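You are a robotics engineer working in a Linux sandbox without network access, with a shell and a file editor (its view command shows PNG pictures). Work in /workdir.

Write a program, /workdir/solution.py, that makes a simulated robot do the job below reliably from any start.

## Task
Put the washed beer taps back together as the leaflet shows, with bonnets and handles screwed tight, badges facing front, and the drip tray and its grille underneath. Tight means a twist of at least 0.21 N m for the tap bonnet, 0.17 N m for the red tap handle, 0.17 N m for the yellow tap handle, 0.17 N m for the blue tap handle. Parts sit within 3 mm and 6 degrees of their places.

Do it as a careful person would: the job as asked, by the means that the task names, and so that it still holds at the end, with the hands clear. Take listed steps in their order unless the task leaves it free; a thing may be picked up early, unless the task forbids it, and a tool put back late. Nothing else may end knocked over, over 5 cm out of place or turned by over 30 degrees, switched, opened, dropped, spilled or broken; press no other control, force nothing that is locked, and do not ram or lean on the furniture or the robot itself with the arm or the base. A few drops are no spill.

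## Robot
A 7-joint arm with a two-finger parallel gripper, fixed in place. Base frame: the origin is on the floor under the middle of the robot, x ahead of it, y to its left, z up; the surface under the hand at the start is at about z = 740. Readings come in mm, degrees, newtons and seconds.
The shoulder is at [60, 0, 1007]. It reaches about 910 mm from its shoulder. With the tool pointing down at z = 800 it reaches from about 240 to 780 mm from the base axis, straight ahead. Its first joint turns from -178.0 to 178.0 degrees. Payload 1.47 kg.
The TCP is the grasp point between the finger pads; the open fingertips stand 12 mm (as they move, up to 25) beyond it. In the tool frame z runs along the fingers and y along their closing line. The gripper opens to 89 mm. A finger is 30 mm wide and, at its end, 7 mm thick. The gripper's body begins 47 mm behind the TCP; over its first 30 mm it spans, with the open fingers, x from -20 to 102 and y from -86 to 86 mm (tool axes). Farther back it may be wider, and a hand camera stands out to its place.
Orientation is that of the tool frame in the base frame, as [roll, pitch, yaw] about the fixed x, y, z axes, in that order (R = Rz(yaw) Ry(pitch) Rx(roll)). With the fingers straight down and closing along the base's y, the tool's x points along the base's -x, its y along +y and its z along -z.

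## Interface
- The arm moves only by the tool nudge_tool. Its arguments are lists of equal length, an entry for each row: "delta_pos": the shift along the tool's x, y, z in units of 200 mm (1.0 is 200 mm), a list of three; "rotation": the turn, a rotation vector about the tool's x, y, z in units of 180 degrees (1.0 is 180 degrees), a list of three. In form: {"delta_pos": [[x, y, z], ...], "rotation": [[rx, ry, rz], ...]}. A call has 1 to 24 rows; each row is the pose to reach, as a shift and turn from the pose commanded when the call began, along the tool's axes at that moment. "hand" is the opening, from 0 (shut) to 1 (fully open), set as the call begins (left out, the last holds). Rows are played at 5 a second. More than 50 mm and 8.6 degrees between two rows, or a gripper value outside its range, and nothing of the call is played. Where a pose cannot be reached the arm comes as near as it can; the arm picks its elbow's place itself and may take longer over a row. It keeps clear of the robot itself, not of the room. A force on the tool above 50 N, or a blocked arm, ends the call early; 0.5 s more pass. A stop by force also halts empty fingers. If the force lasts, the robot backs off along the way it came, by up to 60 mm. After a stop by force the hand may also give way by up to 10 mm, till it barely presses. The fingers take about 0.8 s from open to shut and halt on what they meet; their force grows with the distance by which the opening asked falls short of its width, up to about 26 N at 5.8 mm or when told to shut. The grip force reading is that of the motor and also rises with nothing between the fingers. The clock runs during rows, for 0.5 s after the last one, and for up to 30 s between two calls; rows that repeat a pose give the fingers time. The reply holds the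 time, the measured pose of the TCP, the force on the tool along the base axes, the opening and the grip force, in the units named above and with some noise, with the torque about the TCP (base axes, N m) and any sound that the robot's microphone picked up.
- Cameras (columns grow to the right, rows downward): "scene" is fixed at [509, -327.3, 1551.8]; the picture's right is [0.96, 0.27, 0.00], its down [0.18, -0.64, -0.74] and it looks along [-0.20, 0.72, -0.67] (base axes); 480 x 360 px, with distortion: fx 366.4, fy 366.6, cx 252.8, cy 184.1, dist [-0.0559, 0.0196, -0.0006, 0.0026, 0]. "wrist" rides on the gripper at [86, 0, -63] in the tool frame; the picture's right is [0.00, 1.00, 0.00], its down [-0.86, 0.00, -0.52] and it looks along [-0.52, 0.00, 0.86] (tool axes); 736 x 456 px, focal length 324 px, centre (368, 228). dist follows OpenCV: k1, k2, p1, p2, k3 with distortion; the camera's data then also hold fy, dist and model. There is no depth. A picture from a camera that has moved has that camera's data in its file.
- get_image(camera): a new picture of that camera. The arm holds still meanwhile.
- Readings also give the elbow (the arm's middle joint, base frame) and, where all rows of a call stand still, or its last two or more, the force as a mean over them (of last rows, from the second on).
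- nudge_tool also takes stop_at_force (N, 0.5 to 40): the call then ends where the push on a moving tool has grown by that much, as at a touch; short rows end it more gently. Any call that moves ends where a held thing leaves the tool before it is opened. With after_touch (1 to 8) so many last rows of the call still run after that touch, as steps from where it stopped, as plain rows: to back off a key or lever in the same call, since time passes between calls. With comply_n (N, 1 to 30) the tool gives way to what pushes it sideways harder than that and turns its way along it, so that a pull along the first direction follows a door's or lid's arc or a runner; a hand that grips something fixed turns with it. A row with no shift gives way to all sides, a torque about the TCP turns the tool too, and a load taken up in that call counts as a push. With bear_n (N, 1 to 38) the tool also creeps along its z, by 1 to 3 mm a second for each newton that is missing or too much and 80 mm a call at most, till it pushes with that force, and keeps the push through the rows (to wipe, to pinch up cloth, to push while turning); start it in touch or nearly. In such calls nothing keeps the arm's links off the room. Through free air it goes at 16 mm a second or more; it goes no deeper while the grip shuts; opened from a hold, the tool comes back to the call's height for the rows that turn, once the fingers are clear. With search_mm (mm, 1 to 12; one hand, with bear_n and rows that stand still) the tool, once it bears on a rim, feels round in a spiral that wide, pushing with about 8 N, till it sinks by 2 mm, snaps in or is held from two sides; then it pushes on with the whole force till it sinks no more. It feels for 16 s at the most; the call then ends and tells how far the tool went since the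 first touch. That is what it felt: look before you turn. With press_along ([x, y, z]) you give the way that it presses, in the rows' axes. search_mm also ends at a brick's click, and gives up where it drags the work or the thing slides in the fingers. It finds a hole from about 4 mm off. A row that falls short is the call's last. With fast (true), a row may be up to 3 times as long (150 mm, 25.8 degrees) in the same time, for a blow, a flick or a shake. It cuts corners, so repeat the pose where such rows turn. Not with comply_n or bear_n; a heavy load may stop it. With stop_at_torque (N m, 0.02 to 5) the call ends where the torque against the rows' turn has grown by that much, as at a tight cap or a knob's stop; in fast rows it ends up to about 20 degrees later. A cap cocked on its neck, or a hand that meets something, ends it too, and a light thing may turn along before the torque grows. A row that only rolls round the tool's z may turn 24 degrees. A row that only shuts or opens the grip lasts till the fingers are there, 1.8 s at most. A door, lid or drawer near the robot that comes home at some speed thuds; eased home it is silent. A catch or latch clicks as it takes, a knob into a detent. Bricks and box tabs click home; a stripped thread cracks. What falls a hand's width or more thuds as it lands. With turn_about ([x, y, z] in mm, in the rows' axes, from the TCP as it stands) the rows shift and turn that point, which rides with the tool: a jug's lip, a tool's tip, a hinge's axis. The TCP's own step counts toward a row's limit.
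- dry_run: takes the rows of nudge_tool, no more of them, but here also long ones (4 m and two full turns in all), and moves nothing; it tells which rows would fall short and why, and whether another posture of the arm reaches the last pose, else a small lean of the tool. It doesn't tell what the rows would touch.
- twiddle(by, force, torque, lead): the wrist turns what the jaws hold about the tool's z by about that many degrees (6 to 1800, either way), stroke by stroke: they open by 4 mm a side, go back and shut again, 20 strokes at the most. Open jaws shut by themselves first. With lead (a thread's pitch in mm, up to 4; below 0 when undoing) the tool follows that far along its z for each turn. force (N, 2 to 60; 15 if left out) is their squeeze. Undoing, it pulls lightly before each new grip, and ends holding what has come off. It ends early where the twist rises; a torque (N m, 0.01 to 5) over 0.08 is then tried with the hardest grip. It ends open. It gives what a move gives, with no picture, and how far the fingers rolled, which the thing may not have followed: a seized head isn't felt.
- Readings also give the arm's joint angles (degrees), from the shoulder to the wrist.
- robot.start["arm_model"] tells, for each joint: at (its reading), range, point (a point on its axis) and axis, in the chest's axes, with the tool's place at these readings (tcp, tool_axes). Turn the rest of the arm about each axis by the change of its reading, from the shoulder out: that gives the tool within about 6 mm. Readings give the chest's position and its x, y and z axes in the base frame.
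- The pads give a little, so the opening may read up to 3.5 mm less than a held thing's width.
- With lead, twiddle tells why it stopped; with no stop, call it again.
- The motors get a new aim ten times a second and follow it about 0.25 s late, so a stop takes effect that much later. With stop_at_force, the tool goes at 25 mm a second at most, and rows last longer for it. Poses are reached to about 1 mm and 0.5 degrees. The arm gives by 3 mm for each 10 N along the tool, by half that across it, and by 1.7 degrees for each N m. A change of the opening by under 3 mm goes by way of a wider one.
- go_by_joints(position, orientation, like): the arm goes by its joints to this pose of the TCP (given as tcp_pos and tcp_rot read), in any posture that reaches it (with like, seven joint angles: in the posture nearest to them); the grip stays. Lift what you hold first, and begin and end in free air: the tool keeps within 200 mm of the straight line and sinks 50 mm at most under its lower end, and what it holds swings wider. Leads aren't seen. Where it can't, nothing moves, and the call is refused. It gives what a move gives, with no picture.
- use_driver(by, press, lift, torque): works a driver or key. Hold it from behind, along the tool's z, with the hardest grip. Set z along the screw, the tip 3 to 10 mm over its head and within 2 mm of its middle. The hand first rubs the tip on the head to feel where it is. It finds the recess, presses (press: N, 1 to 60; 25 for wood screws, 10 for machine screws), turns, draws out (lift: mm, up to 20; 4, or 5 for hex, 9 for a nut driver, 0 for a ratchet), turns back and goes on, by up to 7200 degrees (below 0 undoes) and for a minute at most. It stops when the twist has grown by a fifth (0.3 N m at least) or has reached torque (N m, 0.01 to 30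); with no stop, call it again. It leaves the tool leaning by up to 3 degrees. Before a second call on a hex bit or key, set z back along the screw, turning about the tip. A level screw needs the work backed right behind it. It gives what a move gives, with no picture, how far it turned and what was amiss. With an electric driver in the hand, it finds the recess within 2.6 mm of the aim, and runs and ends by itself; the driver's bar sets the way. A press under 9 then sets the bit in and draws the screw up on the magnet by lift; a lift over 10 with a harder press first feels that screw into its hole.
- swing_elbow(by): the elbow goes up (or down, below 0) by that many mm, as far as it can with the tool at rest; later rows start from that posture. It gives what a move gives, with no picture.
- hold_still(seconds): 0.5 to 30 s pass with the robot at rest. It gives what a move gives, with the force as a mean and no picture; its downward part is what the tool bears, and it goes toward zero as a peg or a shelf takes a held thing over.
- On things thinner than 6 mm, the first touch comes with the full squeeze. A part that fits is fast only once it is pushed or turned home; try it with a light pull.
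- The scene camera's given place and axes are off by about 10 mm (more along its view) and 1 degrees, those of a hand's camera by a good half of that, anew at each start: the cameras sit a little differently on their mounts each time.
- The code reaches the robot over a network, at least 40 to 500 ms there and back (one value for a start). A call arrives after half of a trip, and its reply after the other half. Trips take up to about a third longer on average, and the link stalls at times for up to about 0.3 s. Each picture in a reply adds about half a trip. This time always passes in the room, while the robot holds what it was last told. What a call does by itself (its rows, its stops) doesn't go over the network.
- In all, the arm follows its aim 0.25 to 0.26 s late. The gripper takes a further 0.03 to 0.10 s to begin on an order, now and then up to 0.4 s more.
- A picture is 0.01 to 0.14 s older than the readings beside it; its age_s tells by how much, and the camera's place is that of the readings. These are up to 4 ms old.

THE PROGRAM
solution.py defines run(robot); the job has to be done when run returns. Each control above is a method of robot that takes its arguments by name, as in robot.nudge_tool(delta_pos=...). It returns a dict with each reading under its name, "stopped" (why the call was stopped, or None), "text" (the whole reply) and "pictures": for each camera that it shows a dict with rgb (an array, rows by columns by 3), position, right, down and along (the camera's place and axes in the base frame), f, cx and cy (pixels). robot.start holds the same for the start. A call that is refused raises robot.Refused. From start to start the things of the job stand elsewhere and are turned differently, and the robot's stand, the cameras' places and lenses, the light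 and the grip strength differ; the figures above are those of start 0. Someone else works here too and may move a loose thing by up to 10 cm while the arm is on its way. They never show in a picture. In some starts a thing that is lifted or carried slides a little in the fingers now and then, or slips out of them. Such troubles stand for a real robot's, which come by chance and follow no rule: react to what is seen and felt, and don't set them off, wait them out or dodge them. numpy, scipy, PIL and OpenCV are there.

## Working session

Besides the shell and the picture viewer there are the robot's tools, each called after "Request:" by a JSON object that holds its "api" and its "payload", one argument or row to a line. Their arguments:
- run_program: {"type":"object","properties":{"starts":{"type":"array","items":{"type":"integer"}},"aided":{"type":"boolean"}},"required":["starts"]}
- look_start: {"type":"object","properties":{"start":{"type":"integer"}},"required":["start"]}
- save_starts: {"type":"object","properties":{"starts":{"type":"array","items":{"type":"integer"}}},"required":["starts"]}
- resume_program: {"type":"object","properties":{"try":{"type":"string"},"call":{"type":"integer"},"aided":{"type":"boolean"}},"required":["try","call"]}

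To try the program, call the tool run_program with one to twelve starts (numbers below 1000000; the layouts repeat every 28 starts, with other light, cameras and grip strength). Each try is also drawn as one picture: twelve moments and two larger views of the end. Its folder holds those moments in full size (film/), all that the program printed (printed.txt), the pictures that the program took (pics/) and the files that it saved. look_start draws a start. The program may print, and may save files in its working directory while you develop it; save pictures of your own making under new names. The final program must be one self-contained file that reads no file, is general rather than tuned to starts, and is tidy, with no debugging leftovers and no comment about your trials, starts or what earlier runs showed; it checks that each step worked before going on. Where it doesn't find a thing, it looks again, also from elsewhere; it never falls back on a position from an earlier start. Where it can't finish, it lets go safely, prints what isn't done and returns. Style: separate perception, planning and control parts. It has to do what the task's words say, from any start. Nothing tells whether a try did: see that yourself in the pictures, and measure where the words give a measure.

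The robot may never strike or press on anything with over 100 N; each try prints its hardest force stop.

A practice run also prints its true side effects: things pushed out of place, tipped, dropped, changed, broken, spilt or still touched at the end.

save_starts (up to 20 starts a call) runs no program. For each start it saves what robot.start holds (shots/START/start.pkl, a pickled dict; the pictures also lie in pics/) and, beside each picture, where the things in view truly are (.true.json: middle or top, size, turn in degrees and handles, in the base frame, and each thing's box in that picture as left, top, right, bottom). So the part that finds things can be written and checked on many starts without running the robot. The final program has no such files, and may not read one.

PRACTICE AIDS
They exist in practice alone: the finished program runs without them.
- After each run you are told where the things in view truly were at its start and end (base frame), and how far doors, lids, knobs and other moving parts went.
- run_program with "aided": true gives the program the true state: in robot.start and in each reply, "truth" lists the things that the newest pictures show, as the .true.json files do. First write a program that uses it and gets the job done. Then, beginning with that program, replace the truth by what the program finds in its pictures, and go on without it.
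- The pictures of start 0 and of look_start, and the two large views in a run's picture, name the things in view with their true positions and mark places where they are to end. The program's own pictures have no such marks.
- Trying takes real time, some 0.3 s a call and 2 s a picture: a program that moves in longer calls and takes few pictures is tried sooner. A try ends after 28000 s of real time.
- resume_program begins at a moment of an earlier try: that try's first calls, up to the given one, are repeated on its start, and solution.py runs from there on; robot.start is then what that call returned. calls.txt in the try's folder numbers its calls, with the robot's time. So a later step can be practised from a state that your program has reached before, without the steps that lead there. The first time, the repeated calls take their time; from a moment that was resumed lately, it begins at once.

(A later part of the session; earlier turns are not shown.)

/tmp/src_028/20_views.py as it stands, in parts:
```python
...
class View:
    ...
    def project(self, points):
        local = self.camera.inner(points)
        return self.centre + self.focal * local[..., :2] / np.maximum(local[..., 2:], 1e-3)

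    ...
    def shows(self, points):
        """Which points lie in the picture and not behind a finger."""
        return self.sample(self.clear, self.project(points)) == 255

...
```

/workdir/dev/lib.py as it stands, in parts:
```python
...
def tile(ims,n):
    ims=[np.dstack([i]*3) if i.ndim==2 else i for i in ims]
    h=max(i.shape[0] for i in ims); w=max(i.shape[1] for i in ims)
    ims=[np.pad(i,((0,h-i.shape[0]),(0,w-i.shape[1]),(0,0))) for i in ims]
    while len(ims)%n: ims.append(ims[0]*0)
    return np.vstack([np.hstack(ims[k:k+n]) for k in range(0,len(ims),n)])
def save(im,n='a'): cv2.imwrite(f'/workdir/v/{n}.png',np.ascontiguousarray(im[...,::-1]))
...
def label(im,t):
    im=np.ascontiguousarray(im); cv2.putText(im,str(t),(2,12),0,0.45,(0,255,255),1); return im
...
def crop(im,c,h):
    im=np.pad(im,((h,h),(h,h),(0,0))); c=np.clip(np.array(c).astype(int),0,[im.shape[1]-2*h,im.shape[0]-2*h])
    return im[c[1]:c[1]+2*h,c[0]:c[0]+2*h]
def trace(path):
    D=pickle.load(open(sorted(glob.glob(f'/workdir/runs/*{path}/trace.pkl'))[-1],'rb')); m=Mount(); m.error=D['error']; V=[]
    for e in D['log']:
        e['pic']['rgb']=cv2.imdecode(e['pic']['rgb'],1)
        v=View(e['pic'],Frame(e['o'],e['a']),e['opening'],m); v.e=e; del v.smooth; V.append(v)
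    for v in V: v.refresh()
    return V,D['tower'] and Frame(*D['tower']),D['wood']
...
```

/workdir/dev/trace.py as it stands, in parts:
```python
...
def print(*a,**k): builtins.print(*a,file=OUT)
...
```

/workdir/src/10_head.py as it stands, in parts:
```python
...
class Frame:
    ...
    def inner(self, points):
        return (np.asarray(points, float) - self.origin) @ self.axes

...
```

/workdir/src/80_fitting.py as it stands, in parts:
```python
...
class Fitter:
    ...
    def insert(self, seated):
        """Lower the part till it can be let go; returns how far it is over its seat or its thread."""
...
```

View /workdir/runs/034_start159/film.png

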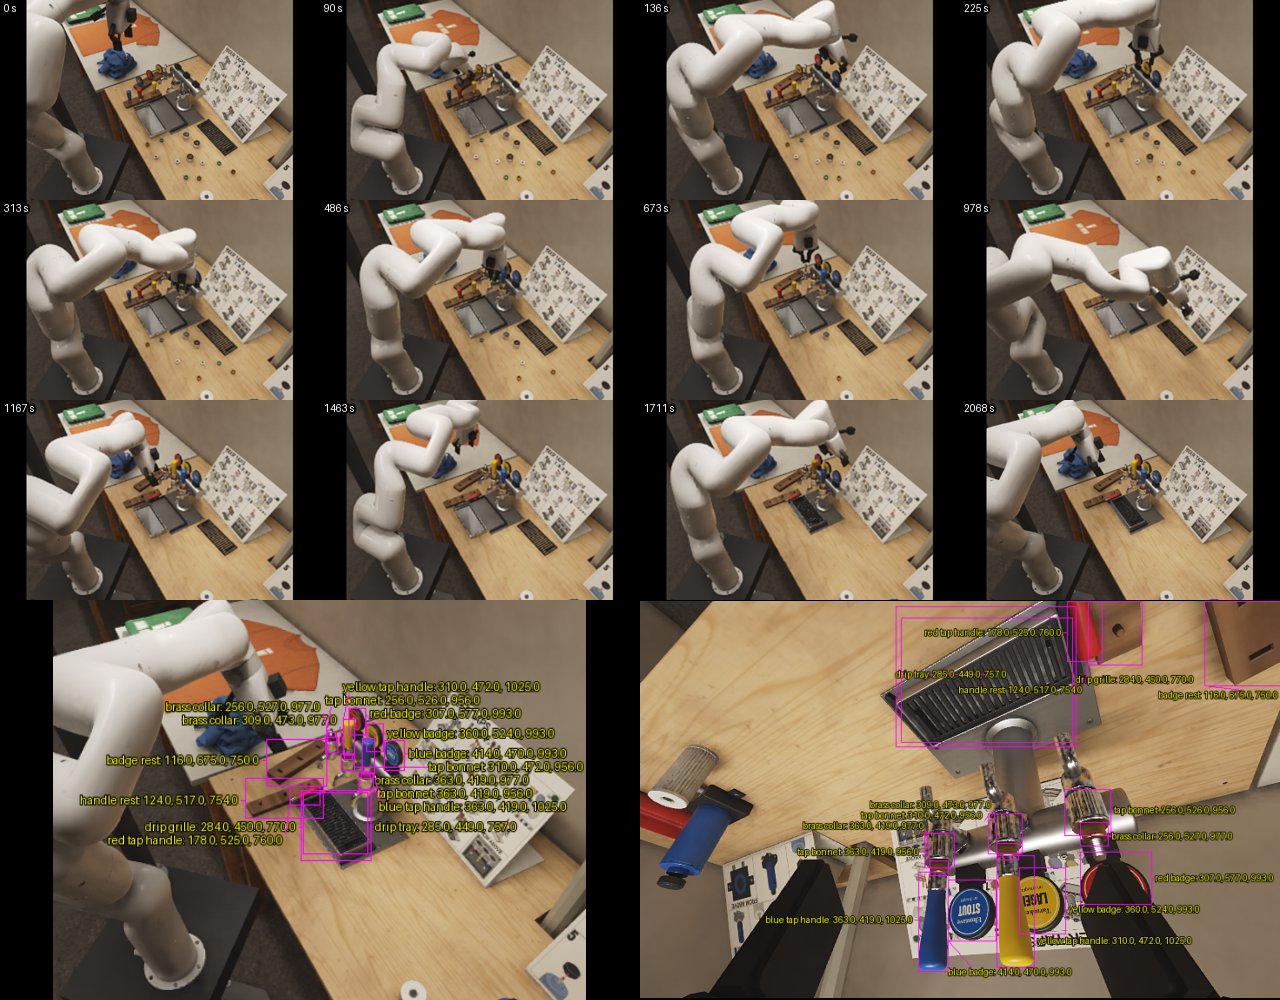

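```bash
cd /workdir; cat src/47_fallen.py src/50_scene.py
```

```text
# ======================================================================================
# Perception: things that have fallen
# ======================================================================================


def changes(before, after, wood, plan, height):
    """How much of what two rounds of pictures show at each cell is new, and not bare bench."""
    total, count = 0.0, 0.0
    for view in after:
        earlier = min(before, key=lambda other: np.linalg.norm(other.eye - view.eye))
        (old, seen_old), (new, seen_new) = (plan.draw(one, against_wood(one.smooth, wood), height) for one in (earlier, view))
        seen = seen_old & seen_new
        if np.linalg.norm(earlier.eye - view.eye) < 8.0 and seen.sum() > 100:
            old += np.median((new - old)[seen], axis=0)
            change = np.maximum(np.maximum(new - cv2.dilate(old, None), cv2.erode(old, None) - new), 0)
            change = ramp(np.linalg.norm(change / np.float32([0.25, 0.12, 0.18]), axis=-1), 0.3, 1.0)
            total = total + seen * cv2.blur(change * ramp(oddness(new), 0.5, 1.0), (7, 7))
            count = count + seen
    return total / (count + 0.7) + np.zeros(plan.local.shape[:2])


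def resting_frames(kind):
    """The ways in which a part can rest on a level, with its middle over the origin."""
    if kind in PANS:
        return [Frame.flat(0, 0, 0, yaw) for yaw in range(0, 180, 3)]
    half, thick = HEIGHT[kind] / 2, {"badge": BADGE_HALF, "handle": 10.5}.get(kind, RADIUS[kind])
    tips = {"badge": (90, -90), "handle": (87,)}.get(kind, (90,))
    frames = [Frame.flat(0, 0, thick, yaw) @ Frame(np.zeros(3), turn_by([0, tip, 0])) @ Frame.flat(0, 0, -half)
              for tip in tips for yaw in range(0, 180 if kind in RINGS else 360, 8 if kind == "handle" else 12)]
    ends = {"badge": (), "bonnet": (0, 180)}.get(kind, (0,))
    return frames + [Frame(half * UP, turn_by([tip, 0, 0])) @ Frame.flat(0, 0, -half) for tip in ends]


def find_fallen(thing, views, spot):
    """Likely placements of a part near a spot on the bench, however it lies, each with its support."""
    reach = TRAY_HALF[1] if thing.kind in PANS else HEIGHT[thing.kind] / 2
    span = 16.0 + 0.6 * reach
    plan, level = Plan(Frame(spot, np.eye(3)), *[(-span - reach - 25, span + reach + 25)] * 2, 1.5), 12.0
    near = np.abs(plan.local).max(axis=-1) < span
    fields = [[cv2.GaussianBlur(layer, (0, 0), 0.7) for layer in edge_field(view, plan, level)] for view in views]
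    guesses = []
    for rest, floor in product(resting_frames(thing.kind), (0.0, 5.0, 10.0, 15.0)):
        guess = replace(thing, frame=Frame(spot + floor * UP, np.eye(3)) @ rest)
        votes = []
        for view, field in zip(views, fields):
            outline = guess.shape(guess.frame.inner(view.eye))
            points, ahead = (view.on_level(view.project(guess.frame.outer(outline[:, :3] + step * outline[:, 3:])), spot[2] + level)
                             for step in (0.0, 0.5))
            votes.append(edge_votes(field, plan, np.hstack([(points - spot) * [1, 1, 0], ahead - points])))
        _, score, _, cell = cv2.minMaxLoc(np.where(near, np.mean(votes, axis=0), -1.0))
        guesses.append((score, replace(guess, frame=Frame(plan.point(*cell) - spot, np.eye(3)) @ guess.frame)))
    fits, tried = [], []
    for _, guess in sorted(guesses, key=lambda entry: -entry[0]):
        if len(tried) < 6 and all(np.linalg.norm(turn_vector(guess.frame.axes @ other.T)) > 20 for other in tried):
            tried.append(guess.frame.axes)
            fits += settled(guess, views)
    return fits


def settled(thing, views):
    """A part fitted as it rests now, and fitted with any tilt, which has to be the clearly better."""
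    doubt = 0.05 if thing.kind in COLOURED else 0.12
    tilted, support = refined(thing, views, "xyzabc", (5, 4, 3, 2, 2), thing.pivot)
    return [refined(thing, views, thing.freedom + "z", (5, 4, 3, 2, 2), thing.pivot), (tilted, support - doubt)]


def upper_skin(thing):
    """Points on the side of a part that is turned up, where its colour shows."""
    kind = thing.kind
    if thing.lying:
        return thing.frame.outer(line(0.35 * HEIGHT[kind] * UP, 0.85 * HEIGHT[kind] * UP, 0.5)[:, :3]) + 0.85 * RADIUS[kind] * UP
    return thing.middle + arc(HEIGHT[kind] / 2 * UP, 0.75 * RADIUS[kind])[:, :3]


def face_tones(badge, views, wood):
    """The tones on the side of a badge that is taken for its face; wood's if no view faces that."""
    facing = [view for view in views if unit(badge.frame.inner(view.eye) - BADGE_CENTRE * UP)[0] < -0.3]
    return tones_at(facing, wood, badge.frame.outer(arc((-BADGE_HALF, 0, BADGE_CENTRE), 23.0, plane=(1, 2))[:, :3]))


def bore_contrast(bonnet, views):
    """How clearly the wide bore shows in a bonnet's foot; middling if no view faces the foot."""
    bore, contrasts = arc((0, 0, 0), BONNET_BORE, spacing=1.0), []
    for view in views:
        if unit(bonnet.frame.inner(view.eye))[2] < -0.3:
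            points, tangents = bonnet.frame.outer(bore[:, :3]), bore[:, 3:] @ bonnet.frame.axes.T
            contrasts.append(np.median(nearest_edges(view, points, tangents, 1.5)[2]))
    return np.median(contrasts) if contrasts else 15.0


def recognised(thing, views, wood):
    """A fitted outline turned the way round that the pictures show; None if its colour is wrong."""
    kind = thing.kind
    if kind in PANS:
        return thing
    if kind == "badge":
        sides = [(side, face_tones(side, views, wood)) for side in (thing, thing.reversed)]
        faces = [side for side, tones in sides if paints(tones)[thing.colour] > 0.1]
        backs = [side.reversed for side, tones in sides if tones[0] < -0.55 and greyness(tones) > 0.5]
        edge_on = not thing.lying and not any(tones.any() for _, tones in sides)
        return next(iter(faces + backs), thing if edge_on else None)
    tones = tones_at(views, wood, upper_skin(thing))
    if kind in RINGS:
        right, reverse = name_ring(tones) == kind and oddness(tones) > 0.6, thing.axis[2] < 0
    elif kind == "bonnet":
        right, reverse = greyness(tones) > 0.5, bore_contrast(thing.reversed, views) > bore_contrast(thing, views)
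    else:
        right, reverse = paints(tones)[thing.colour] > 0.1, False
    return (thing.reversed if reverse else thing) if right else None


def over_seat(thing, views, seat):
    """A part on the upright through its seat, at the height that the views bear out best, and its support."""
    top = 14.0 if thing.kind == "badge" else STUD_TOP - SEAT[thing.kind]
    fits = [refined(replace(thing, frame=seat @ Frame.flat(0, 0, rise)), views, "z") for rise in np.arange(0, top + 2, 3.0)]
    return max(fits, key=lambda fit: fit[1] - 0.002 * abs(seat.inner(fit[0].frame.origin)[2]))


def in_fingers(thing, view):
    """Where a held thing is, if it has slid or swung between the pads; None if it has not."""
    tool = view.tool
    closing = tool.axes[:, 1]
    upward = unit(UP - closing[2] * closing)
    pads = Frame(tool.outer((fingertip_depth(view.opening) - 6) * UP), np.column_stack([np.cross(closing, upward), closing, upward]))

    def moved(slide, swing):
        return pads @ Frame(-slide * UP, turn_by([0, swing, 0])) @ pads.inverse() @ thing.frame

    def rating(change):
        return backing(view, moved(*change), thing.shape) - 0.002 * abs(change[0]) - 0.005 * abs(change[1])

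    unmoved = max(rating((slide, 0)) for slide in range(-3, 2))
    if unmoved >= (0.3 if thing.kind == "badge" else 0.5):
        return None
    swings = np.linspace(-1, 1, 13) * (9 if thing.kind == "handle" else 18)
    change = max(product(np.arange(-2.0, min(HEIGHT[thing.kind], 21.0)), swings), key=rating)
    print('      in fingers', change, f'{unmoved:.2f} {rating(change):.2f}')
    return moved(*change) if rating(change) >= max(0.55, unmoved + 0.2) else None


# ======================================================================================
# Perception: the whole scene
# ======================================================================================

WORK_X, WORK_Y = (-345.0, 150.0), (-490.0, 350.0)
STOCK = ([(kind, "", 3) for kind in RINGS + ("bonnet",)] + [("tray", "", 1), ("grille", "", 1)]
         + [(kind, colour, 1) for kind in COLOURED for colour in TAP_Y])


class Scene:
    """What is known of the bench."""

    def __init__(self, tower, survey, views):
        self.tower, self.floor = tower, tower.origin[2]
        self.survey, self.first_views = survey, views
        colours = [wood_colour(view, Plan(tower, WORK_X, WORK_Y, 4.0), 0.3) for view in views]
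        self.wood = np.median([colour for colour in colours if colour is not None], axis=0)
        self.leaflet = leaflet_solid(find_leaflet(views, self.wood, tower)[0])
        self.things, self.lost, self.clutter, self.spots, self.slots = [], [], [], [], []
        self.take_stock(views)
        self.first_things = [copy(thing) for thing in self.things]

    def loose(self, kind, colour=""):
        return [thing for thing in self.things
                if thing.kind == kind and thing.colour in ("", colour) and not thing.fitted_at]

    def fitted(self, kind, tap):
        return next((thing for thing in self.things if (thing.kind, thing.fitted_at) == (kind, tap)), None)

    def missing(self):
        return [f"{colour} {kind}".strip() for kind, colour, count in STOCK
                if sum((thing.kind, thing.colour) == (kind, colour) for thing in self.things) < count]

    def lose(self, thing, checked=False):
        """A thing is no longer where it was taken to be; if that was checked, the place stays in doubt."""
        thing.fitted_at = ""
        thing.false_places += (thing.middle,) * checked
        self.things.remove(thing)
        self.lost.append(thing)

    def seat(self, kind, tap):
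        """Where a part belongs."""
        if kind == "grille":
            tray = self.fitted("tray", tap)
            return (tray.frame if tray else self.seat("tray", tap)) @ Frame.flat(0, 0, SEAT["grille"] - SEAT["tray"])
        x = {"tray": TRAY_X, "badge": 0.0}.get(kind, STUD_X)
        return self.tower @ Frame.flat(x, TAP_Y.get(tap, 0.0), SEAT[kind])

    def solids(self, without=None, at_tap=None):
        """All obstacles but one thing, and but the stud that is being worked on with its parts."""
        things = [thing for thing in self.things
                  if thing is not without and (thing.fitted_at != at_tap or thing.kind == "badge")]
        return (tower_solids(self.tower, at_tap) + [self.leaflet] + self.clutter
                + [solid for thing in things for solid in thing.solids])

    def supposing(self, thing, frame, fitted_at=""):
        """Copies of the scene and of one of its things, with that thing elsewhere."""
        scene, moved = copy(self), replace(thing, frame=frame, fitted_at=fitted_at)
        scene.things = [moved if other is thing else other for other in self.things]
        return scene, moved

    def free_slots(self, badge):
        return [slot for slot in self.slots
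                if all(np.linalg.norm(other.frame.origin - slot.origin) > 20 for other in self.things if other is not badge)]

    def free_spots(self, thing):
        """A few roomy spots on the bench, neither very near to the robot nor far from it."""
        room = Space(self.solids(thing)).distance(self.spots + 3 * UP, 120.0)
        rating = room - 0.25 * np.abs(np.linalg.norm(self.spots[:, :2], axis=1) - 520)
        chosen = []
        for index in np.argsort(-rating):
            if room[index] > HEIGHT[thing.kind] / 2 + 15 and all(np.linalg.norm(self.spots[index] - spot) > 70 for spot in chosen):
                chosen.append(self.spots[index])
        return chosen[:3]

    def around(self, point, span):
        return Plan(Frame(point * [1, 1, 0] + self.floor * UP, self.tower.axes), (-span, span), (-span, span), 1.5)

    def vacant(self, place, but=None):
        """Whether no loose thing that is known is where this one would be."""
        return all(np.linalg.norm(place.middle - other.middle) > 12 for other in self.things
                   if other is not but and not other.fitted_at and other.kind not in PANS)

    def on_plate(self, thing):
        x, y, _ = self.tower.inner(thing.middle)
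        return PLATE_X[0] < x < PLATE_X[1] and abs(y) < PLATE_Y

    def spot(self, kinds, views, plan):
        """Loose things of these kinds that stand upright in some views, the clearest first."""
        found = []
        if set(kinds) & {*RINGS, "bonnet"}:
            found += find_sleeves(views, self.wood, plan)
            found += [fit for fit in find_sleeves(views, self.wood, plan, SEAT["tray"]) if self.on_plate(fit[0])] if self.lost else []
        if "handle" in kinds:
            found += find_handles(views, self.wood, plan)
        if "badge" in kinds:
            found += find_badges(views, self.wood, plan)
        found += [find_pan(kind, views, self.wood, plan) for kind in PANS if kind in kinds]
        return [thing for thing, support in sorted(found, key=lambda fit: -fit[1])
                if support > GOOD_SUPPORT and thing.kind in kinds]

    def take_stock(self, views):
        """Find the things that are missing so far, and what else stands on the bench."""
        kinds = {name.split()[-1] for name in self.missing()}
        for thing in self.spot(kinds, views, Plan(self.tower, WORK_X, WORK_Y, 1.5)):
            if thing.name in self.missing() and self.vacant(thing):
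                self.things.append(thing)
                self.slots += [thing.frame] if thing.kind == "badge" else []
        self.clutter, self.spots = find_clutter(self.first_views, self.wood, self.tower, self.leaflet, self.things)

    def in_place(self, thing, view):
        """Whether a view from close by shows a loose thing at its known place, which it then refines."""
        again, _ = refined(thing, [view], thing.freedom, (5, 3, 2), thing.pivot)
        shift, turn = again.middle - thing.middle, turn_vector(again.frame.axes @ thing.frame.axes.T)
        print('      hover', shift, turn, f'{backing(view, again.frame, again.shape):.2f}')
        if np.linalg.norm(shift) > 2.5 or np.linalg.norm(turn) > 3.0 or backing(view, again.frame, again.shape) < 0.5:
            return False
        thing.frame = thing.pivot @ Frame(shift / 2, turn_by(turn / 2)) @ thing.pivot.inverse() @ thing.frame
        return True

    def find_again(self, thing, views):
        """Bring a loose thing's place up to date; False if the views don't show it about there."""
        views = self.open_views(views, thing.middle) or views
        again, support = refined(thing, views, thing.freedom, (7, 4, 3, 2), thing.pivot)
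        print('      again', again.middle - thing.middle, f'{support:.2f}')
        if support < GOOD_SUPPORT - 0.1 * thing.lying:
            return False
        thing.frame = again.frame
        return True

    def novelties(self, views, near):
        """The spots on the bench that look different from the first survey, the likeliest first."""
        plan = Plan(self.tower, (-400, 220), (-560, 420), 1.5)
        news = np.max([changes(self.first_views, views, self.wood, plan, height) for height in (6, 18)], axis=0)
        _, _, stats, middles = cv2.connectedComponentsWithStats(np.uint8(news > 0.45))
        known = Space([self.leaflet] + [solid for thing in self.things for solid in thing.solids if thing.kind not in PANS])
        rated = []
        for area, middle in zip(stats[1:, cv2.CC_STAT_AREA], middles[1:]):
            spot = plan.point(*middle)
            if area > 12 and known.distance(spot + 5 * UP, 20.0) > 2.0:
                on_rack = any(np.linalg.norm(spot - first.frame.origin) < 40 for first in self.first_things if first.kind in COLOURED)
                rated.append((np.linalg.norm(spot - near) + 250 * on_rack - 50 * np.log(min(area, 200)), spot))
        return [spot for _, spot in sorted(rated, key=lambda entry: entry[0])]

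    def in_sight(self, eye, spot):
        """Whether neither the tower, with its parts, nor the leaflet hides a spot from an eye."""
        parts = [solid for thing in self.things if thing.fitted_at in TAP_Y for solid in thing.solids]
        space = Space(tower_solids(self.tower) + parts + [self.leaflet])
        return space.distance(np.linspace(spot + 10 * UP, eye, 80)[3:], 10.0).min() > 0

    def open_views(self, views, spot):
        """The nearest few of the views that show a spot."""
        views = [view for view in views if view.shows(spot[None])[0] and self.in_sight(view.eye, spot)]
        return sorted(views, key=lambda view: np.linalg.norm(view.eye - spot))[:6]

    def sight_standing(self, thing, views, plan):
        """Sightings of a lost thing at the places on a plan where one like it seems to stand."""
        for found in self.spot({thing.kind}, views, plan):
            if found.name == thing.name and self.vacant(found):
                yield from self.sight(thing, views, found.frame.origin * [1, 1, 0] + self.floor * UP, found)

    def doubt(self, found):
        """What speaks against a sighting: it cuts into something, or its outline was there all along."""
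        balls = np.vstack([solid.balls(3.0) for solid in found.solids])
        gaps = np.minimum(Space(tower_solids(self.tower)).distance(balls[:, :3], 10.0), balls[:, 2] - self.floor) - balls[:, 3]
        if gaps.min() < -4.0:
            return 0.5
        views = self.open_views(self.first_views, found.middle)
        if not views or any(first.kind == found.kind and np.linalg.norm(first.middle - found.middle) < 15 for first in self.first_things):
            return 0.0
        return max(np.median([backing(view, found.frame, found.shape) for view in views]) - 0.4, 0.0)

    def sight(self, thing, views, spot, standing=None):
        """The ways in which a lost thing may be at a spot, each with a rating, the best first."""
        views = self.open_views(views, spot)
        if len(views) < 2:
            return
        slots = [slot @ Frame.flat(0, 0, 0, 180 * (abs(wrap(slot.yaw - thing.frame.yaw)) > 90))
                 for slot in self.free_slots(thing) if thing.kind == "badge" and np.linalg.norm(slot.origin - spot) < 50]
        fallen = [(found, support - self.doubt(found)) for found, support in find_fallen(thing, views, spot)]
        fits = [max(fallen, key=lambda fit: fit[1])]
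        fits += [fit for slot in slots for fit in settled(replace(thing, frame=slot), views)]
        if standing:
            found, support = refined(standing, views, standing.freedom + "z", pivot=standing.pivot)
            fits.append((found, support + 0.1 * (not slots) - self.doubt(found)))
        for found, support in sorted(fits, key=lambda fit: -fit[1]):
            yield recognised(found, views, self.wood), support + 0.12 * (thing.kind in PANS + ("badge",))
```

```bash
cd /workdir; cat > dev/p50.py <<'E'
import sys; sys.path.insert(0,'dev')
from lib import *
V,T,w=trace('034_start159')
print(T.origin,T.yaw)
P=np.array([178,525,760.])
print(T.inner(P))
ims=[]
for k in list(range(62,66))+list(range(66,91)):
    v=V[k]
    if v.shows(P[None])[0]:
        c=v.project(P[None])[0]; d=np.linalg.norm(v.eye-P)
        h=int(324*70/d)
        ims.append(label(cv2.resize(crop(v.rgb,c,h),(260,260),interpolation=cv2.INTER_CUBIC),k))
        for t in v.e['truth'] or []:
            if 'red tap' in t['name']: tt=t
print(tt)
save(tile(ims[:20],5))
E
python3 dev/p50.py
```

```text
[360.52 523.16 740.17] 45.004453925324285
[-127.75  130.37   19.83]
{'name': 'red tap handle', 'centre': [178.0, 525.0, 760.0], 'size': [25.0, 25.0, 84.0], 'yaw': -63.0, 'tilt': 83, 'foot_top_z': [739.0, 781.0]}
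```

View /workdir/v/a.png

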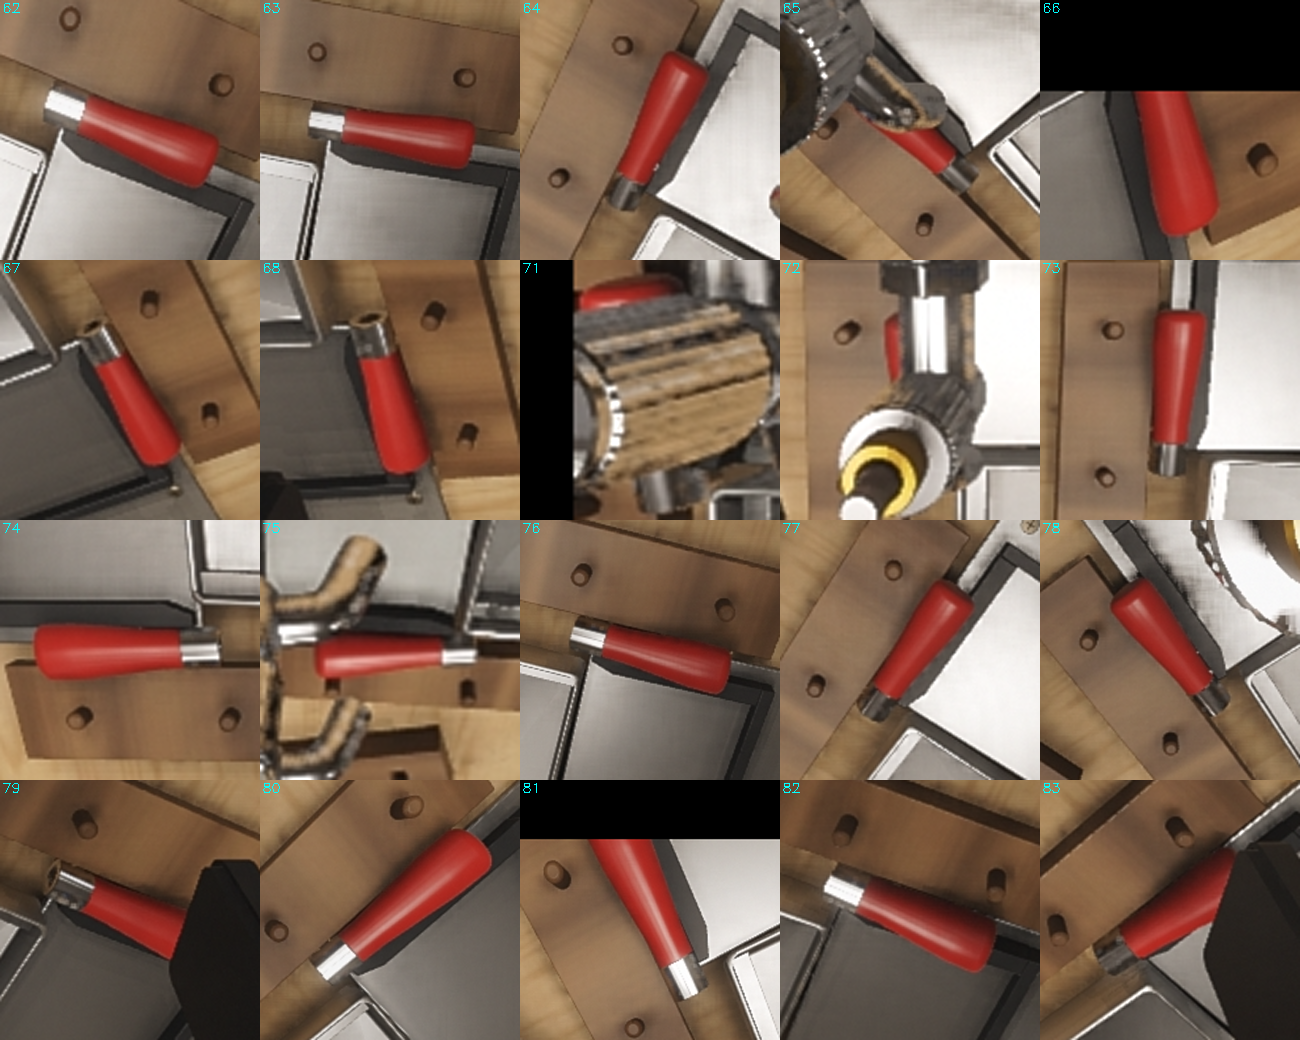

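```bash
cd /workdir; cat src/15_solids.py src/40_tower.py src/48_room.py; sed -n 1,130p src/45_things.py; cat dev/p46.py
```

```text
@dataclass
class Solid:
    """A box about its frame's origin, whose edges along z may be rounded up to a cylinder."""
    frame: Frame
    half: np.ndarray
    rounding: float = 0.0

    @classmethod
    def block(cls, x, y, z):
        bounds = np.array([x, y, z], float)
        return cls(Frame(bounds.mean(axis=1), np.eye(3)), np.ptp(bounds, axis=1) / 2)

    @classmethod
    def rod(cls, start, end, radius):
        way = np.subtract(end, start, dtype=float)
        axes = Rotation.align_vectors([way], [UP])[0].as_matrix()
        return cls(Frame(start + way / 2, axes), np.array([radius, radius, np.linalg.norm(way) / 2]), radius)

    def within(self, frame):
        return replace(self, frame=frame @ self.frame)

    def balls(self, largest):
        """Rows of (x, y, z, radius) that fill the solid."""
        radius = min(largest, self.half.min())
        inset = self.half - radius
        lines = [np.linspace(-side, side, 1 + int(np.ceil(2 * side / max(1.4 * radius, 8.0)))) for side in inset]
        centres = np.stack(np.meshgrid(*lines), axis=-1).reshape(-1, 3)
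        if self.rounding:
            reach = np.maximum(np.linalg.norm(centres[:, :2], axis=1, keepdims=True), 1e-9)
            centres[:, :2] *= np.minimum(1.0, inset[0] / reach)
        return np.column_stack([self.frame.outer(centres), np.full(len(centres), radius)])


class Space:
    """Solids, packed for quick distances."""

    def __init__(self, solids):
        self.axes = np.float32([solid.frame.axes for solid in solids])
        self.origins = np.float32([solid.frame.origin for solid in solids])
        self.halves = np.float32([solid.half for solid in solids])
        self.roundings = np.float32([solid.rounding for solid in solids])

    def distance(self, points, limit):
        """From each point to the nearest solid (below zero inside it), up to a limit."""
        flat = np.float32(points).reshape(-1, 3)
        spans = np.einsum("sij,sj->si", np.abs(self.axes), self.halves) + limit
        near = np.all((self.origins + spans > flat.min(axis=0)) & (self.origins - spans < flat.max(axis=0)), axis=1)
        rounding = self.roundings[near, None]
        beyond = np.abs(self.axes[near].transpose(0, 2, 1) @ (flat.T - self.origins[near, :, None]))
        x, y, z = (beyond - self.halves[near, :, None]).transpose(1, 0, 2)

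        def corner(a, b):
            return np.sqrt(np.maximum(a, 0) ** 2 + np.maximum(b, 0) ** 2) + np.minimum(np.maximum(a, b), 0)

        distances = corner(corner(x + rounding, y + rounding) - rounding, z)
        return distances.min(axis=0, initial=limit).reshape(np.shape(points)[:-1])


# ======================================================================================
# Perception: the tower
# ======================================================================================


def greyness(tones):
    """1 for metal, black and white things, 0 for wood."""
    return ramp(tones[..., 2] - tones[..., 1], 0.12, 0.32)


def darkness(tones):
    return ramp(-tones[..., 0], 0.7, 1.15)


def dark_lines(tones, width):
    """1 for streaks that are darker than both their sides and under so many cells wide."""
    lightness = np.ascontiguousarray(tones[..., 0])
    return ramp(cv2.morphologyEx(lightness, cv2.MORPH_BLACKHAT, np.ones((width, width), np.uint8)), 0.1, 0.45)


def tower_shape(eye):
    (front, back), side = PLATE_X, PLATE_Y
    edges = [box_outline(eye, (front, -side, 0), (back, side, PLATE_TOP), spacing=6.0)]
    for y in TAP_Y.values():
        edges.append(box_outline(eye, (-SOCKET_HALF[0], y - SOCKET_HALF[1], SOCKET_FOOT + 2),
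                                 (SOCKET_HALF[0], y + SOCKET_HALF[1], SOCKET_TOP), spacing=1.5))
        edges.append(flanks(eye, (STUD_X, y, NECK_TOP + 5), (STUD_X, y, STUD_TOP - 2), [STUD_RADIUS] * 2))
    return np.vstack(edges)


def tower_solids(tower, but_stud=None):
    solids = [Solid.block(PLATE_X, (-PLATE_Y, PLATE_Y), (0, PLATE_TOP + 0.5)),
              Solid.block(RAIL_X, (-RAIL_Y[1], RAIL_Y[1]), (0, RAIL_TOP)),
              Solid.rod((0, 0, 0), (0, 0, 14), 40.0), Solid.rod((0, 0, 0), (0, 0, BAR_HEIGHT), COLUMN_RADIUS),
              Solid.rod((0, -BAR_HALF, BAR_HEIGHT), (0, BAR_HALF, BAR_HEIGHT), BAR_RADIUS)]
    for side in (-1, 1):
        solids.append(Solid.block((PLATE_X[0], RAIL_X[1]), (side * RAIL_Y[0], side * (RAIL_Y[1] + 4)), (0, RAIL_TOP)))
    for tap, y in TAP_Y.items():
        half_x, half_y = SOCKET_HALF
        solids += [Solid.block((-half_x, half_x), (y - half_y, y + half_y), (BAR_HEIGHT, SOCKET_TOP)),
                   Solid.rod((0, y, BAR_HEIGHT), (-40, y, BAR_HEIGHT), 17.0),
                   Solid.rod((0, y, BAR_HEIGHT), (STUD_X - 16, y, BAR_HEIGHT), 13.0),
                   Solid.rod((STUD_X - 8, y, BAR_HEIGHT), (SPOUT_X, y, SPOUT_HEIGHT + 16), 9.0),
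                   Solid.rod((SPOUT_X, y, SPOUT_HEIGHT), (SPOUT_X, y, SPOUT_HEIGHT + 22), 8.0)]
        if tap != but_stud:
            solids += [Solid.rod((STUD_X, y, BAR_HEIGHT), (STUD_X, y, NECK_TOP), 10.0),
                       Solid.rod((STUD_X, y, NECK_TOP), (STUD_X, y, STUD_TOP), STUD_RADIUS)]
    return [solid.within(tower) for solid in solids]


def find_tower(view, near=None):
    """A first placement of the tower, from its grey plate and black tray rails, and its score."""
    if near is None:
        plan, yaws = Plan(Frame.flat(0, 0, NOMINAL_BENCH_Z), (-100, 950), (-900, 900), 5.0), range(-90, 91, 5)
    else:
        plan, yaws = Plan(near, (-330, 90), (-260, 260), 2.0), np.arange(-5, 5.1, 1.0)
    wood = wood_colour(view, plan, 0.1)
    if wood is None:
        return near, 0.0
    tones, seen = plan.draw(view, against_wood(cv2.GaussianBlur(view.rgb, (0, 0), 1.0), wood), 9.0)
    (front, back), side, (inner, outer) = PLATE_X, PLATE_Y, RAIL_Y
    patches = [(0, 1.0, [(front + 6, back - 12, 6 - side, side - 6)]),
               (0, -0.5, [(front, back, side + 8, side + 22)]),
               (0, -0.5, [(front, back, -side - 22, -side - 8)]),
               (0, -0.3, [(front - 16, front - 6, -side, side)]),
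               (1, 0.7, [(RAIL_X[0] - 3, RAIL_X[1] + 3, -outer, outer)]),
               (1, 0.7, [(front + 10, RAIL_X[0], inner, outer), (front + 10, RAIL_X[0], -outer, -inner)]),
               (1, -0.7, [(front + 8, RAIL_X[0] - 14, 14 - inner, inner - 14)])]
    return match_patches(plan, [greyness(tones), dark_lines(tones, int(35 / plan.step))], seen, patches, yaws)


def refine_tower(views, rough):
    """The tower's exact frame and the support of its outline, from calibrated views."""
    best = (rough, 0.0)
    for view in views:
        start, score = find_tower(view, rough)
        if score > 0.6:
            start, _ = fit_shape(views, start, tower_shape, "xyc", reaches=(8, 6, 4))
            best = max(best, fit_shape(views, start, tower_shape, "xyzc", reaches=(4, 3, 2, 2)), key=lambda fit: fit[1])
        if best[1] > 0.6:
            break
    return best


# ======================================================================================
# Perception: what else stands on the bench
# ======================================================================================


def never_wood(views, wood, plan, heights):
    """For each height, the cells through which no view sees the bench's wood."""
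    points = np.stack([plan.points(height) for height in heights]).reshape(-1, plan.local.shape[1], 3)
    blocked = np.ones(points.shape[:2], bool)
    for view in views:
        odd, pixels = oddness(against_wood(view.smooth, wood)), view.project(points)
        blocked &= (view.sample(odd, pixels) > 0.8) | (view.sample(view.clear, pixels) < 255)
    return blocked.reshape(len(heights), -1, points.shape[1])


def leaflet_shape(eye):
    """Its frame stands at the middle of the bottom edge, and it leans back along x."""
    top = turn_by([0, LEAFLET_LEAN, 0]) @ (LEAFLET_LENGTH * UP)
    left, right = np.array([[0, LEAFLET_HALF, LEAFLET_FOOT], [0, -LEAFLET_HALF, LEAFLET_FOOT]])
    return np.vstack([line(*ends, spacing=8.0) for ends in ((left, right), (left, left + top), (right, right + top))])


def find_leaflet(views, wood, tower):
    """The board with the leaflet, which stands behind the tower, and its outline's support."""
    plan = Plan(tower, (0, 260), (-480, 280), 3.0)
    blocked = never_wood(views, wood, plan, [0.0])[0]
    half = LEAFLET_HALF
    patches = [(0, 1.0, [(0, 15, -half, half)]), (0, -1.0, [(-15, 0, -half, half)]),
               (0, -0.2, [(0, 20, half + 5, half + 30), (0, 20, -half - 30, -half - 5)])]
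    rough, _ = match_patches(plan, [blocked], np.ones_like(blocked), patches, range(-14, 15))
    return max((fit_shape(views, rough @ Frame.flat(0, y, 0), leaflet_shape, "xyc", (8, 5, 3)) for y in (-12, 0, 12)),
               key=lambda fit: fit[1])


def leaflet_solid(leaflet):
    face = leaflet @ Frame(LEAFLET_FOOT * UP, turn_by([0, LEAFLET_LEAN, 0]))
    return Solid.block((0, 120), (-LEAFLET_HALF - 4, LEAFLET_HALF + 4), (-10, LEAFLET_LENGTH + 4)).within(face)


def find_clutter(views, wood, tower, leaflet, things):
    """Blocks that enclose all else that stands on the bench, and spots that lie well on it."""
    plan, heights, tile = Plan(tower, (-400, 200), (-660, 420), 5.0), np.arange(0, 240, 10.0), 6
    ground = plan.points(0.0)
    tops = 10.0 * np.cumprod(never_wood(views, wood, plan, heights), axis=0).sum(axis=0)

    bare = cv2.morphologyEx(np.uint8(tops == 0), cv2.MORPH_OPEN, np.ones((5, 5), np.uint8))
    outline = max(cv2.findContours(bare, cv2.RETR_EXTERNAL, cv2.CHAIN_APPROX_SIMPLE)[0], key=cv2.contourArea)
    bench = cv2.fillConvexPoly(np.zeros_like(bare), cv2.convexHull(outline), 1)
    from_edge = plan.step * cv2.distanceTransform(bench, cv2.DIST_L2, 3)
    tower_and_shade = Solid.block((PLATE_X[0], 200), (-PLATE_Y, PLATE_Y), (0, 10)).within(tower)
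    known = Space([tower_and_shade] + [solid for thing in things for solid in thing.solids])
    before_leaflet = leaflet.frame.inner(ground)[..., 0] < -leaflet.half[0] - 12.0
    taken = np.uint8((tops > 0) & (known.distance(ground + 2 * UP, 20.0) > 10.0) & before_leaflet & (from_edge > 12))
    taken = cv2.morphologyEx(taken, cv2.MORPH_OPEN, np.ones((3, 3), np.uint8)) > 0
    for thing in things:
        if thing.kind in COLOURED and not thing.fitted_at:
            on_rack = np.linalg.norm((ground - thing.middle)[..., :2], axis=-1) < 110
            tops[on_rack] = np.minimum(tops[on_rack], 20.0)

    blocks = []
    tiles = np.add.outer(np.arange(len(tops)) // tile * 1000, np.arange(tops.shape[1]) // tile)
    for cells in (taken & (tiles == index) for index in np.unique(tiles[taken])):
        x, y, _ = plan.local[cells].T
        block = Solid.block((x.min() - 3, x.max() + 3), (y.min() - 3, y.max() + 3), (0, tops[cells].max()))
        blocks.append(block.within(tower))
    return blocks, ground[::3, ::3][from_edge[::3, ::3] > 60]


# ======================================================================================
# Perception: the loose things
# ======================================================================================

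GOOD_SUPPORT = 0.5


@dataclass(eq=False)
class Thing:
    """A part. Its frame stands at the middle of its foot; a badge's face looks along -x."""
    kind: str
    frame: Frame
    colour: str = ""
    fitted_at: str = ""
    missed_grips: tuple = ()
    false_places: tuple = ()
    confirmed: bool = False

    @property
    def name(self):
        return f"{self.colour} {self.kind}".strip()

    @property
    def middle(self):
        return self.frame.outer(HEIGHT[self.kind] / 2 * UP)

    @property
    def axis(self):
        return self.frame.axes[:, 2]

    @property
    def lying(self):
        return abs(self.axis[2]) < 0.7

    @property
    def pivot(self):
        """A level frame at its middle."""
        return Frame(self.middle, np.eye(3))

    @property
    def freedom(self):
        """The ways in which it may have moved on the bench. The rack sets a standing badge's turn."""
        return "xyc" if self.lying or self.kind in PANS else "xy"

    @property
    def reversed(self):
        """The same outline the other way round: a badge back to front, anything else end for end."""
        if self.kind == "badge":
            return replace(self, frame=self.frame @ Frame.flat(0, 0, 0, 180))
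        return replace(self, frame=self.frame @ Frame(HEIGHT[self.kind] * UP, turn_by([180, 0, 0])))

    def pointing(self, way):
        """The same, turned about its middle till its axis points this way."""
        turn = Frame(np.zeros(3), Rotation.align_vectors([way], [self.axis])[0].as_matrix())
        return replace(self, frame=self.pivot @ turn @ self.pivot.inverse() @ self.frame)

    def shape(self, eye):
        if self.kind in RINGS:
            return sleeve_shape(eye, RADIUS[self.kind], HEIGHT[self.kind])
        if self.kind == "badge":
            return badge_shape(eye, with_stem=self.lying)
        return {"bonnet": bonnet_shape, "handle": handle_shape, "tray": tray_shape, "grille": grille_shape}[self.kind](eye)

    @property
    def body(self):
        """Its solids, in its own frame."""
        height = HEIGHT[self.kind]
        if self.kind == "badge":
            return [Solid.rod((-BADGE_HALF, 0, BADGE_CENTRE), (BADGE_HALF, 0, BADGE_CENTRE), RADIUS["badge"]),
                    Solid.block((-5, 5), (-14, 14), (0, 22))]
        if self.kind == "tray":
            x, y = TRAY_HALF
            return ([Solid.block((-x, x), (-y, y), (0, 2))]
                    + [Solid.block((s * x, s * (x - TRAY_WALL)), (-y, y), (0, height)) for s in (-1, 1)]
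                    + [Solid.block((-x, x), (s * y, s * (y - TRAY_WALL)), (0, height)) for s in (-1, 1)])
        if self.kind == "grille":
            (x, y), (long, thick) = GRILLE_HALF, FIN_HALF
            return ([Solid.block((-x, x), (-y, y), (0, GRILLE_TOP))]
                    + [Solid.block((-long, long), (y - thick, y + thick), (0, height)) for y in (-FIN_Y, FIN_Y)])
        return [Solid.rod((0, 0, 0), (0, 0, height), RADIUS[self.kind])]

    @property
    def solids(self):
        return [solid.within(self.frame) for solid in self.body]


def end_rim(eye, height, outward, radius, rounding, spread):
    """The part of an end's rim that belongs to the silhouette; outward is 1 for a top, -1 for a foot."""
    return rounded_rim(eye, height * UP, radius, rounding, spread, far=outward * (eye[2] - height) > 0)


def sleeve_shape(eye, radius, height):
    low, high, spread = 0.8, height - 0.8, facing_angle(eye, radius)
    return np.vstack([end_rim(eye, low, -1, radius, 0.8, spread), end_rim(eye, high, 1, radius, 0.8, spread),
                      flanks(eye, low * UP, high * UP, (radius, radius), spacing=1.0)])


def bonnet_shape(eye):
    """Its side mirrors the bench, so from above its top counts most. From below, its wide bore shows too."""
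    radius, height = RADIUS["bonnet"], HEIGHT["bonnet"]
    outline = sleeve_shape(eye, radius, height)
    if unit(eye - height / 2 * UP)[2] > 0.4:
        return np.vstack([outline[::2], arc(height * UP, radius - 0.7, spacing=1.0)])
    if unit(eye)[2] < -0.2:
        return np.vstack([outline, arc((0, 0, 0), BONNET_BORE, spacing=1.0)])
    return outline


def handle_shape(eye):
    """A painted cone with a rounded top, on a metal ferrule, which the cone hides from above."""
    radius, height, low = RADIUS["handle"], HEIGHT["handle"], FERRULE + 2
    spread = facing_angle(eye, 8.2 + (radius - 8.2) * (eye[2] - low) / (height - 8 - low))
    outline = [end_rim(eye, height - 4.5, 1, radius, 5.0, spread), end_rim(eye, 0.8, -1, 8.6, 0.8, min(spread, 90.0)),
               flanks(eye, low * UP, (height - 8) * UP, (8.2, radius), spacing=2.0)]
    if spread > 30:
        outline.append(flanks(eye, 2 * UP, (FERRULE - 1) * UP, (8.4, 8.4), spacing=2.0))
    if abs(unit(eye - FERRULE * UP)[2]) < 0.9:
        outline.append(arc(FERRULE * UP, 8.2, bearing(eye), 60.0, spacing=0.7))
    return np.vstack(outline)


def badge_shape(eye, with_stem):
    """The disc is a short sleeve that lies on its side; from the front, its face shows too."""
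    disc = Frame(np.array([BADGE_HALF, 0.0, BADGE_CENTRE]), turn_by([0, -90, 0]))
    outline = sleeve_shape(disc.inner(eye), RADIUS["badge"], 2 * BADGE_HALF)[::2]
    if eye[0] < -0.2 * np.linalg.norm(eye):
        outline = np.vstack([outline, arc(2 * BADGE_HALF * UP, RADIUS["badge"] - 1.5, spacing=2.0)])
    outline = np.hstack([disc.outer(outline[:, :3]), outline[:, 3:] @ disc.axes.T])
    outline = outline[(np.abs(outline[:, 1]) > 15) | (outline[:, 2] > BADGE_CENTRE)]
    if with_stem:
import sys; sys.path.insert(0,'dev')
from lib import *
import lib,builtins,os
lib.print=lambda *a,**k:None
def scene(name):
    f=f'dev/cache/sc_{name}.pkl'
    if not os.path.exists(f):
        V,T,wood=trace(name); k=next(i for i,v in enumerate(V) if T.inner(v.eye)[2]<430)
        S=Scene(T,survey_poses(T),V[k:k+10]); S.first_views=[]; pickle.dump(S,open(f,'wb'))
    return pickle.load(open(f,'rb'))
def fitall(S,skip=()):
    for k,tap in [('badge',c) for c in TAP_Y]+AFTER_BADGES:
        if k not in skip and S.loose(k,tap): t=S.loose(k,tap)[0]; t.frame=S.seat(k,tap); t.fitted_at=tap
print=builtins.print
if __name__=='__main__':
  for name in ('033_start153','033_start154','033_start143'):
    S=scene(name); T=S.tower; fitall(S,('grille',)); tr=S.fitted('tray','holder'); tr.frame=tr.frame@Frame.flat(-28,0,0)
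    pusher = unwound(Pose(T.outer((TRAY_X - TRAY_HALF[0] - TRAY_STAGE - 20, 0, 12 + fingertip_depth(0))), T.yaw - 90, 0.0, 15.0))
    R=Room(S.solids(),S.floor,16)
    for p in (pusher,pusher.raised(35)):
        P=Posture.of(p); print(name,p.point,p.yaw,R.clearance(p),P.possible,np.round([P.stretch,P.swivel,P.bend,P.twist]),P.wrist)
```

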